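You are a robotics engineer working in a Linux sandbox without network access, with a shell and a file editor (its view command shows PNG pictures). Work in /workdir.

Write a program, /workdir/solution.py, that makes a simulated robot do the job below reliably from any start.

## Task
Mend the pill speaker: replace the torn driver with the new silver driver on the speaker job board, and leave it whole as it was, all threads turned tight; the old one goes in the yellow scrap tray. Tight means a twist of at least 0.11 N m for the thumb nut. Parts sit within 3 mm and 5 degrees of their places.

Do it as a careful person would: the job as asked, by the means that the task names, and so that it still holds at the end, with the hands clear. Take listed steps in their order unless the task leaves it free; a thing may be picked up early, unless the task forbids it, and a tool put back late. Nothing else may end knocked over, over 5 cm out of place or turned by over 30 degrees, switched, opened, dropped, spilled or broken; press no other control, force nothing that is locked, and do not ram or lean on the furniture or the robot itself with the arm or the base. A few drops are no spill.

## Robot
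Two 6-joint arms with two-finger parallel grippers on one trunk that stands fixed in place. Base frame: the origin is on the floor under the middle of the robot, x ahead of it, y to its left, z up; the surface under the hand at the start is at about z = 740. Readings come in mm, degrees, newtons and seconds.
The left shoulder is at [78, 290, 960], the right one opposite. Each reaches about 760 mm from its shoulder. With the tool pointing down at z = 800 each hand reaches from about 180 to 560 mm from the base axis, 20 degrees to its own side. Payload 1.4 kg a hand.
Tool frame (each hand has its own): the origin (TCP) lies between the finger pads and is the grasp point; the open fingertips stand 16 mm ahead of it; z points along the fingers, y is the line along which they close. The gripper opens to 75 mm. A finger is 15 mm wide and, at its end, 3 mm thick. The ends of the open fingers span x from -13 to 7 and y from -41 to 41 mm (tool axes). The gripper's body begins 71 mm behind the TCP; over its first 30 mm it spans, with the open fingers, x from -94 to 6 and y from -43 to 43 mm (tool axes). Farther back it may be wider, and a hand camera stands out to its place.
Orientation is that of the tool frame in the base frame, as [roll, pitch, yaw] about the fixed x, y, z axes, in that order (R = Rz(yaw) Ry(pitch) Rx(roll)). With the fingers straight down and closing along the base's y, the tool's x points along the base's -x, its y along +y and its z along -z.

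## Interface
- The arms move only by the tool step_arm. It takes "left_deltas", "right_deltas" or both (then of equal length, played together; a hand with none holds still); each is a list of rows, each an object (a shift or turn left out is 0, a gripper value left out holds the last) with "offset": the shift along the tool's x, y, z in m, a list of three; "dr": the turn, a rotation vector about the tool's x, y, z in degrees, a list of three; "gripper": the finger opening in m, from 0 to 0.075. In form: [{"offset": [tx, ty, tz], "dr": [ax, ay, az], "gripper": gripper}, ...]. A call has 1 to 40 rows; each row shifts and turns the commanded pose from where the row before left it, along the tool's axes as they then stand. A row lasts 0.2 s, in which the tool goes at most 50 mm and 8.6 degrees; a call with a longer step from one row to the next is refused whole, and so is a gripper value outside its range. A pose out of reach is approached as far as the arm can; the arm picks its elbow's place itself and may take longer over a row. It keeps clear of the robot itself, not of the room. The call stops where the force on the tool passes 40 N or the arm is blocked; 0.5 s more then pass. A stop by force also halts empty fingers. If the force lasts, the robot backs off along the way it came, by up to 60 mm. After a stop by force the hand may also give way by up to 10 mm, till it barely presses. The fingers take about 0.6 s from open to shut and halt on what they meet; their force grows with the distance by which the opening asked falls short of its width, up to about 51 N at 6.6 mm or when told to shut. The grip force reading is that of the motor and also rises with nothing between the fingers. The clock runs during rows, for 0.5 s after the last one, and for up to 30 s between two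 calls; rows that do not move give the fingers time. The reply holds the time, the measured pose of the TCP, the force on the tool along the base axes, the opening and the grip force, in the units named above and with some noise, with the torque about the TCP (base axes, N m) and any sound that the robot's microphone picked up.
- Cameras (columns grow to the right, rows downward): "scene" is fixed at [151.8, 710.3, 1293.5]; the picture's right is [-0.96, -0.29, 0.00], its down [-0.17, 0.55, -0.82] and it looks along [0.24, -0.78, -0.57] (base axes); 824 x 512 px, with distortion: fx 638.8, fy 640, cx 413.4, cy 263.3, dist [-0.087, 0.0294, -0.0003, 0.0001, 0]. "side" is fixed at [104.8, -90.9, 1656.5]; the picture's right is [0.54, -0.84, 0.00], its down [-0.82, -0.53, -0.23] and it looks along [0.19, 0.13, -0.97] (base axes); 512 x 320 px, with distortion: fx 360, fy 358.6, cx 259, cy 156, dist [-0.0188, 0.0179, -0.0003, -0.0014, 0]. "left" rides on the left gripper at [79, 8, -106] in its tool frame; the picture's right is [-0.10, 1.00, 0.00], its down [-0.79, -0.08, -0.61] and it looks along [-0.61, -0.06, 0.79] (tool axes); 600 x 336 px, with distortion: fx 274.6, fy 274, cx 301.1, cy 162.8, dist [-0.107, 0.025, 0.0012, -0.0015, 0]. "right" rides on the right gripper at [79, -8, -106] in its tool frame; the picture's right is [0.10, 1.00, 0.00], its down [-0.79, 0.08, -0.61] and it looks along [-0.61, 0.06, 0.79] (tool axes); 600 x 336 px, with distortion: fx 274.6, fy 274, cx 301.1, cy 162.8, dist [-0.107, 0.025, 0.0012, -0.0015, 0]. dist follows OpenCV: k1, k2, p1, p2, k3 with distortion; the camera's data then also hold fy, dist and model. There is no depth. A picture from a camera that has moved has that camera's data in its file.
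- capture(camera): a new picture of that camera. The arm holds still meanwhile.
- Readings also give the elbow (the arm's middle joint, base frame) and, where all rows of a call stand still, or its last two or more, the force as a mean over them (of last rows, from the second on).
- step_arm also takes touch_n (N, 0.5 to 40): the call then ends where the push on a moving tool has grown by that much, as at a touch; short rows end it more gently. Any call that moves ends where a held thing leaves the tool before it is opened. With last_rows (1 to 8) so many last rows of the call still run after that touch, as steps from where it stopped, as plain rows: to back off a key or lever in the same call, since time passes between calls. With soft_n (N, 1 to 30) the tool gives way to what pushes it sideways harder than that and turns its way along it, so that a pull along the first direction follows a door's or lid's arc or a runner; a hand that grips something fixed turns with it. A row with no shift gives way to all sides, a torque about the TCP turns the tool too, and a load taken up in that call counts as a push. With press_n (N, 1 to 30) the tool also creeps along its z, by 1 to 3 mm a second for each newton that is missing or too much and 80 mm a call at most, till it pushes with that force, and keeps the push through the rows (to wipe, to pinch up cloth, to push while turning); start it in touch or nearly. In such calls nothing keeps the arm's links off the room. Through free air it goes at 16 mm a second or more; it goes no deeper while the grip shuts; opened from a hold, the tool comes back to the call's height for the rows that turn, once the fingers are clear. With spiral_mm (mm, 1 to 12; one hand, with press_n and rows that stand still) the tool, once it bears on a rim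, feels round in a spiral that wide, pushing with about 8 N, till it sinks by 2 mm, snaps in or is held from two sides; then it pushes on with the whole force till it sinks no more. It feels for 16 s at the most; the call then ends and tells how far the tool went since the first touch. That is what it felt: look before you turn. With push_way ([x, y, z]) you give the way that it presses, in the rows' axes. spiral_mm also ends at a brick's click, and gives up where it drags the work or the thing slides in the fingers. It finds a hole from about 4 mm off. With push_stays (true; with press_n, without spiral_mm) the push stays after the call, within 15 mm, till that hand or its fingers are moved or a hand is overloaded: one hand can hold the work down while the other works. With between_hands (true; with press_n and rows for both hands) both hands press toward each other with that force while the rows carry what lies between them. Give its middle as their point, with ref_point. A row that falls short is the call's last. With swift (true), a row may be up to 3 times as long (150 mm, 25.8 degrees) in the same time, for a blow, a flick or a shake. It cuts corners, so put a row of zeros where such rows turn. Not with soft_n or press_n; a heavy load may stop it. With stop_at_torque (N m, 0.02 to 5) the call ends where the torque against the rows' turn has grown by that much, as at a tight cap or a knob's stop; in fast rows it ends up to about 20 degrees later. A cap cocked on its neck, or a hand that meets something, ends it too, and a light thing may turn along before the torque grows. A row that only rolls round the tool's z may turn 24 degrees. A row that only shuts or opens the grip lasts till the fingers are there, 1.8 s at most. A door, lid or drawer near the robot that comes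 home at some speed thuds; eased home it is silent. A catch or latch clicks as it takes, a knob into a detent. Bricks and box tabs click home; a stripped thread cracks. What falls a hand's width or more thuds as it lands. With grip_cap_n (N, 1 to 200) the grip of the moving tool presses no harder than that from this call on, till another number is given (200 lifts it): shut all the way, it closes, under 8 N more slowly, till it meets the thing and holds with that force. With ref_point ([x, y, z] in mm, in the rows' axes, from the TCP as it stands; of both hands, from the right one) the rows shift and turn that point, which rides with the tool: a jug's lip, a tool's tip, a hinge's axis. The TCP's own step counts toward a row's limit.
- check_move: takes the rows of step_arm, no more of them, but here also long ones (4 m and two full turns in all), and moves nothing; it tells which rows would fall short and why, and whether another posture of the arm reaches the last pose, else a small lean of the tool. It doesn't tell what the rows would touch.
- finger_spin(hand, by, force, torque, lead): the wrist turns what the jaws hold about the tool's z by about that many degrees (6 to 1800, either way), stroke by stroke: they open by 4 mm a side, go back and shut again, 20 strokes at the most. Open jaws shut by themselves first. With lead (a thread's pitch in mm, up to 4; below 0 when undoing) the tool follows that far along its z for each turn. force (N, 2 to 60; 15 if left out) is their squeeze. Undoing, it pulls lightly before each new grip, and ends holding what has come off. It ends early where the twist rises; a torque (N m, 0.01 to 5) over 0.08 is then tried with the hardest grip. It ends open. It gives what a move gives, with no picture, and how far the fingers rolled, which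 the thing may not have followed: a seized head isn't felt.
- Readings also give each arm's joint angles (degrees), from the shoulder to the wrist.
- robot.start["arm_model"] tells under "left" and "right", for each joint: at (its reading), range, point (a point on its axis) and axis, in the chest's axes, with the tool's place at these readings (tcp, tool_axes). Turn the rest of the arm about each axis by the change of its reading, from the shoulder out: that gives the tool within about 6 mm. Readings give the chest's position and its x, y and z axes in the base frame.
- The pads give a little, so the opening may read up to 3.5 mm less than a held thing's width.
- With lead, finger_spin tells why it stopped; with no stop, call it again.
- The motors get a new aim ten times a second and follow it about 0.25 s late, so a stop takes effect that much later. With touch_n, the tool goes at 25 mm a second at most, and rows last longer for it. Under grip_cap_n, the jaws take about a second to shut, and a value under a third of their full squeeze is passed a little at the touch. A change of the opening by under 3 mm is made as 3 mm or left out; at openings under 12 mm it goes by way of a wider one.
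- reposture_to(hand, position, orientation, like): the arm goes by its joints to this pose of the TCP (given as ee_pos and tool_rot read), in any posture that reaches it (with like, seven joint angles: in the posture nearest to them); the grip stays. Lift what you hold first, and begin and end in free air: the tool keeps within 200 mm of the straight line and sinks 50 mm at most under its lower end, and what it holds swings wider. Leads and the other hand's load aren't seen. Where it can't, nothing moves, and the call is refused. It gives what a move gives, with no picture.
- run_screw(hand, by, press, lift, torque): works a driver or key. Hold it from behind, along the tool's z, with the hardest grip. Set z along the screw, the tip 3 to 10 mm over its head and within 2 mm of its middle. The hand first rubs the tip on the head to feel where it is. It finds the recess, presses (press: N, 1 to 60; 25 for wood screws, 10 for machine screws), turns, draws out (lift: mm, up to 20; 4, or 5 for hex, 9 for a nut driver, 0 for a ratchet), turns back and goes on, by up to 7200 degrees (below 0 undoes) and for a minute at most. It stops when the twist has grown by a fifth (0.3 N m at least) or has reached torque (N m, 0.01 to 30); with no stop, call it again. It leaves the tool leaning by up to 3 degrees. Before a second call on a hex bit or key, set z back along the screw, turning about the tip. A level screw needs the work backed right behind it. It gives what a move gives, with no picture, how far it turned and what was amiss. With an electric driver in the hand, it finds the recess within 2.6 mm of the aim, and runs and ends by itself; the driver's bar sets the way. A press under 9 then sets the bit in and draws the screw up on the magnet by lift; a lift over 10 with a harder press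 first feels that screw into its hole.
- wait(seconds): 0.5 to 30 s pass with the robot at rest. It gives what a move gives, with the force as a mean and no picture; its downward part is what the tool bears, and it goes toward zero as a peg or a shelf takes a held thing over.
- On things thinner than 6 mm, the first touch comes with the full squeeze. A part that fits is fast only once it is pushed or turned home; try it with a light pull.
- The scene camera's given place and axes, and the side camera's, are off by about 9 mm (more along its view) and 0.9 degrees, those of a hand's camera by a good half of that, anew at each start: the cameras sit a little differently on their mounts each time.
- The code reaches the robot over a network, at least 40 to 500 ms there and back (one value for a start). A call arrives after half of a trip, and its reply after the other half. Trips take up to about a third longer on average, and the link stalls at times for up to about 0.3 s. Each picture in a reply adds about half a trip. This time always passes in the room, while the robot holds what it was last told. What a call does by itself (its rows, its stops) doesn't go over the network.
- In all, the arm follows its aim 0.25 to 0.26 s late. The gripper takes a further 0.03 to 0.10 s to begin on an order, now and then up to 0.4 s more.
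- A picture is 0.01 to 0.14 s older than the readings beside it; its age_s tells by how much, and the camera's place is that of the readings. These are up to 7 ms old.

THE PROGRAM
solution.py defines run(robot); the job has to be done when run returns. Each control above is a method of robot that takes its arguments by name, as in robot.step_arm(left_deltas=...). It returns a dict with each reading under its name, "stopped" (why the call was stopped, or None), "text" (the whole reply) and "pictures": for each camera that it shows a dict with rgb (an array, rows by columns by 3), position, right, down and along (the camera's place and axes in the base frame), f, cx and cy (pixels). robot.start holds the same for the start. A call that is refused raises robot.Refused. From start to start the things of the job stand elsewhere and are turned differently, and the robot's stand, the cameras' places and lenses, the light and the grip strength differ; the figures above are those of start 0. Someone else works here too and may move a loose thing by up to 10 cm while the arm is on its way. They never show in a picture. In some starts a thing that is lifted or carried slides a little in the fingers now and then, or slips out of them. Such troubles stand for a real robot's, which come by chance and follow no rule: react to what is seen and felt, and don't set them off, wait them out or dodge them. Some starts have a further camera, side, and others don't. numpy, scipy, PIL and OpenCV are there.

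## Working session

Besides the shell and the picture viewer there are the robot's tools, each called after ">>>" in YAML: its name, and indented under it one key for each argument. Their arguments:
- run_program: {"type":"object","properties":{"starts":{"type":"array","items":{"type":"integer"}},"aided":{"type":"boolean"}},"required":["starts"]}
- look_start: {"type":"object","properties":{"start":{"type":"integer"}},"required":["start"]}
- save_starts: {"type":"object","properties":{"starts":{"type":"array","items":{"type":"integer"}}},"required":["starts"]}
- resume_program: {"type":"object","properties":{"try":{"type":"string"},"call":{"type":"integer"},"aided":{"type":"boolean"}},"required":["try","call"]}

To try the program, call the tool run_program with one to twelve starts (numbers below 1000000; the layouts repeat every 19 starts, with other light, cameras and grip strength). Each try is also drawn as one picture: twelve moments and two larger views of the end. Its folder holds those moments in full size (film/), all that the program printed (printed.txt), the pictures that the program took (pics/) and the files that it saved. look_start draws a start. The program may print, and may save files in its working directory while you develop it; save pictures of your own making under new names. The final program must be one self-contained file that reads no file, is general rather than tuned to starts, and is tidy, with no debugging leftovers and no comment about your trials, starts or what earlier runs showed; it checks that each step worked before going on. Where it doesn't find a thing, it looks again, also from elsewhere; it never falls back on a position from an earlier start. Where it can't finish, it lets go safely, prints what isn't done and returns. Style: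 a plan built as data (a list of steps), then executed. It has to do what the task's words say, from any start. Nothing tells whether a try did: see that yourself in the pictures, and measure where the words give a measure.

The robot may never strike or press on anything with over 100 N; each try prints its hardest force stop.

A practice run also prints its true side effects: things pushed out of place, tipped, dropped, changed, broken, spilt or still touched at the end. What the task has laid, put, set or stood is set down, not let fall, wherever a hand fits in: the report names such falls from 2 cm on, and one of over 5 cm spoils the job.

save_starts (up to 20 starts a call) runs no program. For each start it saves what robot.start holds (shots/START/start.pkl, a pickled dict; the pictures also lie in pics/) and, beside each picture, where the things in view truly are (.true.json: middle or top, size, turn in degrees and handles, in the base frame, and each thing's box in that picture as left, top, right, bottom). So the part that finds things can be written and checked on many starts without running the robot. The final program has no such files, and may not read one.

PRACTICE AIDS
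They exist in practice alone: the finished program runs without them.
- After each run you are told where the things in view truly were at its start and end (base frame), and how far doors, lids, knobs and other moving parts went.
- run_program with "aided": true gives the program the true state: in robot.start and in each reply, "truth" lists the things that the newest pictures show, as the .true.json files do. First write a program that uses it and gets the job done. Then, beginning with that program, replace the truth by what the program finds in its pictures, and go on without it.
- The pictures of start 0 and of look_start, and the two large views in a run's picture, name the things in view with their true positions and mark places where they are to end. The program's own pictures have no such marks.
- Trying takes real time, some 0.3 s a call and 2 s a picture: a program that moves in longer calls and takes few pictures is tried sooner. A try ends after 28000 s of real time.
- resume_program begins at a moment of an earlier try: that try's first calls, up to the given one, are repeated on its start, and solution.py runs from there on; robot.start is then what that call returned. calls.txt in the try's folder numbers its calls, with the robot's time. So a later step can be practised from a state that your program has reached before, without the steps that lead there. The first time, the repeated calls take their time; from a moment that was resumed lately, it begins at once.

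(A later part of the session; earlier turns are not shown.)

```bash
cd /workdir && ls . src exp tools runs && wc -l src/*
```

```text
.:
__pycache__
exp
pics
runs
shots
solution.py
src
start0
tmp
tools

exp:
e1.py
e2.py
e3.py
e4.py
e5.py
e6.py
e7.py
e8.py
e9.py
x9.py

runs:
002_start0
003_start0
004_start0
004_start1
005_start0
006_start0
007_start0
007_start7
007_start9
008_start0
008_start1
008_start11
008_start14
008_start2
008_start5
008_start7
008_start9
009_start0
010_start0
011_start0
012_start0
013_start0
014_start0
015_start0
016_start0
017_start0
018_start0
019_start0

src:
10_geom.py
20_view.py
25_fit.py
30_arm.py
40_parts.py
50_bench.py
60_skills.py
dev.py

tools:
base0.py
base1.py
build.py
cal0.py
cal1.py
cal2.py
cal3.py
cal4.py
cal5.py
cal6.py
cal7.py
cal8.py
cal9.py
fing0.py
fing1.py
kin0.py
ld.py
mont.py
rect.py
stiff0.py
stiff1.py
t1.py
t2.py
t3.py
t4.py
t5.py
t6.py
table.py
tri.py
v0.py
vs.py
  123 src/10_geom.py
  197 src/20_view.py
  113 src/25_fit.py
  217 src/30_arm.py
   63 src/40_parts.py
  113 src/50_bench.py
  203 src/60_skills.py
   75 src/dev.py
 1104 total
```

```bash
cd /workdir && cat src/10_geom.py src/20_view.py src/25_fit.py
```

```text
import cv2
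import numpy as np
from scipy import ndimage as ndi
from scipy.optimize import least_squares
from scipy.spatial import cKDTree
from scipy.spatial.transform import Rotation

inv = np.linalg.inv
norm = np.linalg.norm


class Trouble(Exception):
    """A step could not be done."""


# ---------------------------------------------------------------- poses (4 x 4, mm, degrees)

def pose_of(position, rotation):
    pose = np.eye(4)
    pose[:3, :3], pose[:3, 3] = rotation, position
    return pose


def at(x=0.0, y=0.0, z=0.0, yaw=0.0):
    """Pose of a level thing; arrays give a stack of poses."""
    x, y, z, yaw = np.broadcast_arrays(x, y, z, np.radians(yaw))
    pose = np.zeros(x.shape + (4, 4))
    pose[..., 0, 0] = pose[..., 1, 1] = np.cos(yaw)
    pose[..., 1, 0], pose[..., 0, 1] = np.sin(yaw), -np.sin(yaw)
    pose[..., 2, 2] = pose[..., 3, 3] = 1
    pose[..., :3, 3] = np.stack([x, y, z], -1)
    return pose


def hand_at(x=0.0, y=0.0, z=0.0, heading=0.0, lean=0.0):
    """Tool pointing down, its camera looking toward heading, its fingers leaning that way."""
    tilt = Rotation.from_euler("y", 180 - lean, degrees=True).as_matrix()
    return at(x, y, z, heading) @ pose_of(0, tilt)


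def yaw_of(pose):
    return np.degrees(np.arctan2(pose[1, 0], pose[0, 0]))


def heading_of(tool):
    return np.degrees(np.arctan2(-tool[..., 0, 1], tool[..., 1, 1]))


def tilt_of(pose):
    return np.degrees(np.arccos(np.clip(pose[2, 2], -1, 1)))


def levelled(pose, z):
    return at(pose[0, 3], pose[1, 3], z, yaw_of(pose))


def raised(pose, height):
    return at(z=height) @ pose


def placed(pose, points):
    return np.asarray(points, float) @ pose[:3, :3].T + pose[:3, 3]


def gap(start, end):
    """Shift and rotation vector from one pose to another, along the base axes."""
    turn = end[..., :3, :3] @ np.swapaxes(start[..., :3, :3], -1, -2)
    vector = Rotation.from_matrix(turn.reshape(-1, 3, 3)).as_rotvec(degrees=True)
    return np.concatenate([end[..., :3, 3] - start[..., :3, 3], vector.reshape(turn.shape[:-1])], -1)


def nudged(pose, step):
    """The pose moved by a step as gap gives it."""
    turn = Rotation.from_rotvec(step[3:], degrees=True).as_matrix()
    return pose_of(pose[:3, 3] + step[:3], turn @ pose[:3, :3])


def wrapped(angle, period=360.0):
    return (angle + period / 2) % period - period / 2


class Chain:
    """The six moving joints of an arm, as the robot's own model gives them."""
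    USED = [0, 1, 3, 4, 5, 6]

    def __init__(self, model, chest):
        self.zero = np.array(model["at"])[self.USED]
        self.low, self.high = np.array(model["range"])[self.USED].T
        self.points = placed(chest, model["point"])[self.USED]
        axes = np.array(model["axis"])[self.USED] @ chest[:3, :3].T
        self.axes = axes / norm(axes, axis=1)[:, None]
        self.tool = chest @ pose_of(model["tcp"], Rotation.from_matrix(np.array(model["tool_axes"]).T).as_matrix())
        self.twists = np.zeros((6, 4, 4))
        for twist, axis, point in zip(self.twists, self.axes, self.points):
            twist[:3, :3], twist[:3, 3] = np.cross(np.eye(3), axis), np.cross(point, axis)

    def forward(self, joints):
        """Tool pose and its change per degree of each joint; joints may be a stack."""
        angles = np.radians(joints - self.zero)[..., None, None]
        pose, axes, points = np.broadcast_to(np.eye(4), angles.shape[:-3] + (4, 4)), [], []
        for k, twist in enumerate(self.twists):
            axes.append(pose[..., :3, :3] @ self.axes[k])
            points.append(pose[..., :3, :3] @ self.points[k] + pose[..., :3, 3])
            angle = angles[..., k, :, :]
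            pose = pose @ (np.eye(4) + np.sin(angle) * twist + (1 - np.cos(angle)) * (twist @ twist))
        pose = pose @ self.tool
        axes, points = np.stack(axes, -2), np.stack(points, -2)
        shifts = np.radians(np.cross(axes, pose[..., None, :3, 3] - points))
        return pose, np.swapaxes(np.concatenate([shifts, axes], -1), -1, -2)

    def inverse(self, goal, joints, rounds=12):
        """Joints for a pose, found from the given ones on, and how far they miss it."""
        weight = np.array([1, 1, 1, 3, 3, 3.0])
        joints = np.broadcast_to(joints, goal.shape[:-2] + (6,)).astype(float)
        for _ in range(rounds):
            pose, slope = self.forward(joints)
            miss, slope = gap(pose, goal) * weight, slope * weight[:, None]
            if abs(miss).max() < 1e-3:
                break
            back = np.swapaxes(slope, -1, -2)
            step = np.linalg.solve(back @ slope + 0.003 * np.eye(6), back @ miss[..., None])[..., 0]
            joints = joints + step / np.maximum(1, abs(step).max(-1, keepdims=True) / 25)
        return joints, norm(miss, axis=-1)


# ---------------------------------------------------------------- pictures

class View:
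    """A picture with its lens and the camera's pose."""

    def __init__(self, picture, pose):
        self.rgb, self.pose = picture["rgb"], pose
        self.lens = np.array([[picture["f"], 0, picture["cx"]], [0, picture["fy"], picture["cy"]], [0, 0, 1]])
        self.dist = np.array(picture["dist"], float)
        self.log = np.log(self.rgb.astype(np.float32) + 30)
        self.free = np.ones(self.rgb.shape[:2], np.uint8)

    def pixels(self, points):
        local = (np.asarray(points, float) - self.pose[:3, 3]) @ self.pose[:3, :3]
        depth = np.maximum(local[..., 2], 1e-3)
        x, y = np.clip(local[..., 0] / depth, -3, 3), np.clip(local[..., 1] / depth, -3, 3)
        k1, k2, p1, p2 = self.dist[:4]
        r = x * x + y * y
        gain = 1 + k1 * r + k2 * r * r
        bent = np.stack([x * gain + 2 * p1 * x * y + p2 * (r + 2 * x * x),
                         y * gain + 2 * p2 * x * y + p1 * (r + 2 * y * y)], -1)
        return bent * np.diag(self.lens)[:2] + self.lens[:2, 2]

    def on_plane(self, pixels, plane):
        """Where the rays through the pixels meet the xy plane of a pose: x and y in that pose's frame."""
        flat = cv2.undistortPointsIter(np.asarray(pixels, float).reshape(-1, 1, 2), self.lens, self.dist,
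                                       None, None, (3, 30, 1e-8))[:, 0]
        camera = inv(plane) @ self.pose
        rays = np.c_[flat, np.ones(len(flat))] @ camera[:3, :3].T
        return camera[:2, 3] - rays[:, :2] * (camera[2, 3] / np.minimum(rays[:, 2:], -1e-3))

    def sample(self, image, pixels):
        """Values of an image of this view at pixels given as rows x columns x 2."""
        return cv2.remap(image, pixels.astype(np.float32), None, cv2.INTER_LINEAR)

    def shows(self, pixels):
        spots = np.round(pixels).astype(int)
        height, width = self.free.shape
        inside = ((spots >= 2) & (spots < [width - 2, height - 2])).all(-1)
        return inside & (self.free[spots[..., 1].clip(0, height - 1), spots[..., 0].clip(0, width - 1)] > 0)

    def hide(self, points, margin=2):
        """Take the outline of a convex body out of the usable part of the picture."""
        hull = cv2.convexHull(np.round(self.pixels(points)).astype(np.int32))
        cv2.fillConvexPoly(self.free, hull, 0)
        cv2.polylines(self.free, [hull], True, 0, 2 * margin + 1)

    def from_above(self, plane, half_x, half_y, step):
        """The picture laid onto a plane (first index along its x), and which cells it shows."""
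        x, y = np.meshgrid(np.arange(-half_x, half_x + 1e-6, step), np.arange(-half_y, half_y + 1e-6, step),
                           indexing="ij")
        pixels = self.pixels(placed(plane, np.stack([x, y, 0 * x], -1)))
        return self.sample(self.log, pixels), self.shows(pixels)


def rises(view, colour, pixels, normals, reach):
    """Along each normal: the offset and the height of the steepest rise of a colour (None: of any change)."""
    offsets = np.arange(-reach - 2, reach + 2.01, 0.5)
    profile = view.sample(view.log, pixels[:, None] + normals[:, None] * offsets[:, None])
    slope = ndi.gaussian_filter1d(profile, 1.4, axis=1, order=1)[:, 3:-3]
    slope = norm(slope, axis=2) / 3 ** 0.5 if colour is None else slope @ colour
    rows, best = np.arange(len(slope)), slope[:, 1:-1].argmax(1) + 1
    before, peak, after = slope[rows, best - 1], slope[rows, best], slope[rows, best + 1]
    offset = offsets[3:-3][best] + 0.25 * (before - after) / np.minimum(before - 2 * peak + after, -1e-6)
    return offset, np.where((peak >= before) & (peak >= after), peak, 0)


# The outline of a finger as its own camera sees it: x, thickness from the inner face, z.
FINGER = np.array([[5.29, 22.25, -47.34], [5.23, 7.45, -11.82], [5.10, 2.95, 14.15], [6.18, 0, 15.29],
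                   [-6.07, 0.08, 15.97], [-19.03, 0, 0.66], [-34.77, 1.12, -16.34], [-49.14, 2.08, -32.34]])
FINGER_SPOTS = [np.linspace(*span) for span in ((.05, .9, 10), (.1, .88, 8), (.5, .5, 1), (.25, .8, 4),
                                                (.2, .9, 4), (.1, .9, 4), (.1, .9, 4))]


def finger_edges(width):
    """Points on the outlines of both fingers in the tool frame, and the outlines' directions."""
    legs = np.diff(FINGER, axis=0)
    points = np.vstack([start + spots[:, None] * leg for start, leg, spots in zip(FINGER, legs, FINGER_SPOTS)])
    ways = np.repeat(legs / norm(legs, axis=1)[:, None], [len(spots) for spots in FINGER_SPOTS], axis=0)
    points[:, 1] += width / 2
    mirror = np.array([1, -1, 1])
    return np.vstack([points, points * mirror]), np.vstack([ways, -ways * mirror])


def fit_mount(shots, nominal):
    """The camera's pose in the tool frame from (view, opening) pairs, and the share of edges that agree."""
    state = np.zeros(7)
    for reach in (30, 20, 10, 6, 4, 3, 2, 2):
        found = []
        for view, width in shots:
            view.pose = nudged(nominal, state[:6])
            points, ways = finger_edges(width)
            pixels = view.pixels(points)
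            along = view.pixels(points + 0.1 * ways) - pixels
            normals = along[:, ::-1] * [-1, 1] / norm(along, axis=1)[:, None]
            offset, height = rises(view, np.ones(3) / 3, pixels, normals, reach)
            found.append((view, points, pixels + normals * offset[:, None], normals, height > 0.03))

        def misses(values):
            result = []
            for view, points, targets, normals, good in found:
                view.pose = nudged(nominal, values[:6])
                result.append((((view.pixels(points) - targets) * normals).sum(1) + values[6])[good])
            return np.concatenate(result + [values * [.03, .03, .03, .2, .2, .2, 1]])

        state = least_squares(misses, state, loss="soft_l1", f_scale=max(0.3, reach / 10), max_nfev=8).x
    agree = (abs(misses(state)[:-7]) < 0.6).sum() / sum(len(item[1]) for item in found)
    return nudged(nominal, state[:6]), agree


HOLE_PITCH = np.array([5.755, 6.145])


def dark_dots(view):
    """Middles of the small round dark spots of a picture."""
    grey = np.log(view.rgb.astype(np.float32).mean(2) + 8)
    pit = cv2.GaussianBlur(grey, (0, 0), 2.6) - cv2.GaussianBlur(grey, (0, 0), 1.1)
    y, x = np.nonzero(((pit == ndi.maximum_filter(pit, 5)) & (pit > 0.05) & (view.free > 0))[3:-3, 3:-3])
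    y, x = y + 3, x + 3
    xx, yy = pit[y, x + 1] - 2 * pit[y, x] + pit[y, x - 1], pit[y + 1, x] - 2 * pit[y, x] + pit[y - 1, x]
    xy = (pit[y + 1, x + 1] + pit[y - 1, x - 1] - pit[y + 1, x - 1] - pit[y - 1, x + 1]) / 4
    gx, gy = (pit[y, x + 1] - pit[y, x - 1]) / 2, (pit[y + 1, x] - pit[y - 1, x]) / 2
    det = xx * yy - xy ** 2
    keep = det > 0.15 * (xx + yy) ** 2
    det = np.where(keep, det, 1)
    return np.c_[x - (yy * gx - xy * gy) / det, y - (xx * gy - xy * gx) / det][keep]


def hole_lattice(view, guess):
    """The grille's holes near a guess of its top: their places on the grille and their pixels, or None."""
    pixels = dark_dots(view)
    if len(pixels) < 50:
        return None
    flat = view.on_plane(pixels, guess)
    near = norm(flat, axis=1) < 200
    pixels, flat = pixels[near], flat[near]
    if len(flat) < 50:
        return None
    distance, neighbour = cKDTree(flat).query(flat, 5)
    inner = np.nonzero((abs(distance[:, 1:] - 6) < 1.4).all(1))[0]
    if len(inner) < 10:
        return None
    seed = inner[np.argmin(norm(flat[inner] - np.median(flat[inner], 0), axis=1))]
    inner = inner[norm(flat[inner] - flat[seed], axis=1) < 90]
    links = (flat[neighbour[inner, 1:]] - flat[inner, None]).reshape(-1, 2) @ [1, 1j]
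    angle = np.angle(((links / abs(links)) ** 4).sum()) / 4
    grid = (flat - flat[seed]) @ [1, 1j] * np.exp(-1j * angle) / np.median(distance[inner, 1:])
    if grid[inner].imag.std() > grid[inner].real.std():
        grid = grid * (1j if angle > 0 else -1j)
    grid = np.c_[grid.real, grid.imag]
    for radius in (1.6, 2.6, 4.5, 8, 14, 30):
        cells = np.round(grid)
        good = (norm(grid - cells, axis=1) < 0.25) & (norm(cells, axis=1) < radius)
        if good.sum() < 5:
            return None
        if radius < 3:
            lifted = np.c_[flat, np.ones(len(flat))]
            grid = lifted @ np.linalg.lstsq(lifted[good], cells[good], rcond=None)[0]
        else:
            mapping = cv2.findHomography(flat[good], cells[good])[0]
            if mapping is None:
                return None
            grid = cv2.perspectiveTransform(flat[None], mapping)[0]
    good = norm(grid - np.round(grid), axis=1) < 0.12
    cells, pixels, options = np.round(grid[good]), pixels[good], []
    for shift in np.ndindex(29, 5):
        shifted = cells + shift - (14, 2)
        size = abs(shifted)
        fits = (size[:, 0] <= 13) & (size[:, 1] <= 2) & (size.sum(1) < 15)
        options.append((fits.sum() + 0.2 * (fits & (size[:, 0] == 13)).sum(), shifted[fits], pixels[fits]))
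    options.sort(key=lambda option: -option[0])
    score, cells, pixels = options[0]
    if score - options[1][0] < 0.3 or len(cells) < 60:
        return None
    return np.c_[cells * HOLE_PITCH, np.zeros(len(cells))], pixels


def sight_grille(view, guess):
    """The grille's top in the camera's frame and the weight matrix of that measurement, or None."""
    holes = hole_lattice(view, guess)
    if holes is None:
        return None
    points, pixels = holes
    _, turn, shift = cv2.solvePnP(points, pixels, view.lens, view.dist)
    seen = view.pose @ pose_of(shift[:, 0], cv2.Rodrigues(turn)[0])
    if norm(view.pixels(placed(seen, points)) - pixels, axis=1).mean() > 0.5 or tilt_of(seen) > 30:
        return None
    seen = inv(view.pose) @ seen

    def project(pose):
        return view.pixels(placed(view.pose @ pose, points)).ravel()

    slope = np.array([project(nudged(seen, step)) - project(seen) for step in 0.01 * np.eye(6)]).T / 0.01
    spread = inv(slope.T @ slope) * 0.2 ** 2 + np.diag([.4, .4, .4, .2, .2, .1]) ** 2
    return seen, inv(np.linalg.cholesky(spread))


# ---------------------------------------------------------------- fitting shapes to pictures

def disc(radius, z, x=0.0, y=0.0):
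    angles = np.linspace(0, 2 * np.pi, 32, endpoint=False) + np.pi / 32
    return np.c_[x + radius * np.cos(angles), y + radius * np.sin(angles), np.full(32, float(z))]


def slab(length, width, radius, z):
    """A level rectangle with rounded corners."""
    points = disc(radius, z)
    points[:, :2] += np.sign(points[:, :2]) * [length / 2 - radius, width / 2 - radius]
    return points


def outline(view, pose, solid):
    """Points about 3 pixels apart on the outline of a convex solid, their pixels and the outward normals."""
    local = placed(inv(view.pose) @ pose, solid)
    flat = local[:, :2] / np.maximum(local[:, 2:], 5) * view.lens[0, 0]
    order = cv2.convexHull(flat.astype(np.float32), returnPoints=False)[:, 0]
    order = np.r_[order, order[0]]
    run = np.r_[0, np.cumsum(norm(np.diff(flat[order], axis=0), axis=1))]
    stops = np.linspace(0, run[-1], int(np.clip(run[-1] / 3, 10, 200)), endpoint=False)
    points, ahead = (np.array([np.interp(stops + step, run, column) for column in solid[order].T]).T
                     for step in (0, 0.3))
    pixels = view.pixels(placed(pose, points))
    along = view.pixels(placed(pose, ahead)) - pixels
    return points, pixels, along[:, ::-1] * [1, -1] / (norm(along, axis=1)[:, None] + 1e-9)


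def seek_shape(view, guess, edges, span, swing, allowed=None):
    """The pose, up to span mm and swing degrees from a guess, that has most of its edges on the picture's."""
    step = 0.6 if span < 20 else 1.5
    plane = guess @ at(z=max(np.median(solid[:, 2]) for solid, _ in edges))
    spots, ways, colours = [], [], []
    for solid, colour in edges:
        _, pixels, normals = outline(view, guess, solid)
        keep = view.shows(pixels) if span < 20 else norm(view.on_plane(pixels, plane), axis=1) < 200
        if keep.sum() > 1:
            pixels, normals = pixels[keep][::2], normals[keep][::2]
            spots.append(view.on_plane(pixels, plane) @ [1, 1j])
            along = view.on_plane(pixels + normals[:, ::-1] * [-0.2, 0.2], plane) @ [1, 1j] - spots[-1]
            ways.append(np.angle(along * 1j))
            colours += [colour] * len(pixels)
    if not spots:
        return guess, 0.0
    spots, ways = np.concatenate(spots) / step, np.concatenate(ways)
    rim, half = int(abs(spots).max()) + 2, int(span / step)
    flat, shown = view.from_above(plane, (rim + half) * step, (rim + half) * step, step)
    slope = [ndi.gaussian_filter(flat, (1.2, 1.2, 0), order=order) * 1.2 for order in ((1, 0, 0), (0, 1, 0))]
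    shown, strengths, best = ndi.binary_erosion(shown, iterations=3), {}, (guess, -1.0)

    def strength(colour, way):
        if (id(colour), way) not in strengths:
            cos, sin = np.cos(way * np.pi / 12), np.sin(way * np.pi / 12)
            across, along = slope[0] * cos + slope[1] * sin, slope[1] * cos - slope[0] * sin
            across, along = (norm(part, axis=2) / 3 ** 0.5 if colour is None else part @ colour
                             for part in (across, along))
            rise = np.maximum(across - abs(along), 0)
            strengths[id(colour), way] = np.where(shown, rise / (rise + 0.04), 0.12).astype(np.float32)
        return strengths[id(colour), way]

    turns = int(np.radians(swing) * rim / 1.5)
    for turn in np.radians(swing) * np.arange(-turns, turns + 1) / max(turns, 1):
        score = np.zeros((2 * half + 1, 2 * half + 1), np.float32)
        for spot, way, colour in zip(spots * np.exp(1j * turn), np.round((ways + turn) * 12 / np.pi) % 24, colours):
            i, j = rim + round(spot.real), rim + round(spot.imag)
            score += strength(colour, way)[i:i + 2 * half + 1, j:j + 2 * half + 1]
        if allowed is not None:
            score *= allowed
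        i, j = np.unravel_index(score.argmax(), score.shape)
        if score[i, j] / len(spots) > best[1]:
            best = guess @ at((i - half) * step, (j - half) * step, 0, np.degrees(turn)), score[i, j] / len(spots)
    return best


def fit_shape(view, start, edges, spread, reach=3):
    """Move a pose till the edges lie on the picture's own; returns it and the share of edges that agree.

    An edge is a convex solid with the colour that rises on the way out of it (None: any change).
    spread tells how far the pose may be off along and about its own axes."""
    state, pose, agree = np.zeros(6 + len(edges)), start, 0.0

    def moved(values):
        return start @ nudged(np.eye(4), values[:6] * spread)

    for reach in [size for size in (12, 8, 5, 3, 2, 1.5, 1.5) if size <= reach]:
        slopes, misses, total = [], [], 0
        poses = [moved(state[:6] + step) for step in 0.01 * np.eye(6)]
        for k, (solid, colour) in enumerate(edges):
            points, pixels, normals = outline(view, pose, solid)
            swell = 0.4 * np.eye(len(edges))[k]
            pixels = pixels + normals * (swell @ state[6:])
            offset, height = rises(view, colour, pixels, normals, reach)
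            shown = view.shows(pixels)
            good = shown & (height > 0.015) & view.shows(pixels + normals * offset[:, None])
            before = view.pixels(placed(pose, points[good]))
            shifts = [((view.pixels(placed(other, points[good])) - before) * normals[good]).sum(1) / 0.01
                      for other in poses]
            slopes.append(np.c_[np.array(shifts).T, np.tile(swell, (good.sum(), 1))])
            misses.append(offset[good])
            total += shown.sum()
        slope, miss = np.vstack(slopes), np.concatenate(misses)
        if len(miss) < 10:
            return pose, 0.0
        step = 0 * state
        for scale in np.geomspace(reach, max(0.7, reach / 5), 5):
            weight = min(1, 100 / len(miss)) / max(1, reach / 4) / (1 + ((miss - slope @ step) / scale) ** 2) ** 2
            step = np.linalg.solve(slope.T * weight @ slope + np.eye(len(state)), slope.T @ (weight * miss) - state)
        state = state + step
        pose, agree = moved(state), (abs(miss - slope @ step) < 0.8).sum() / max(total, 25)
    return pose, agree
```

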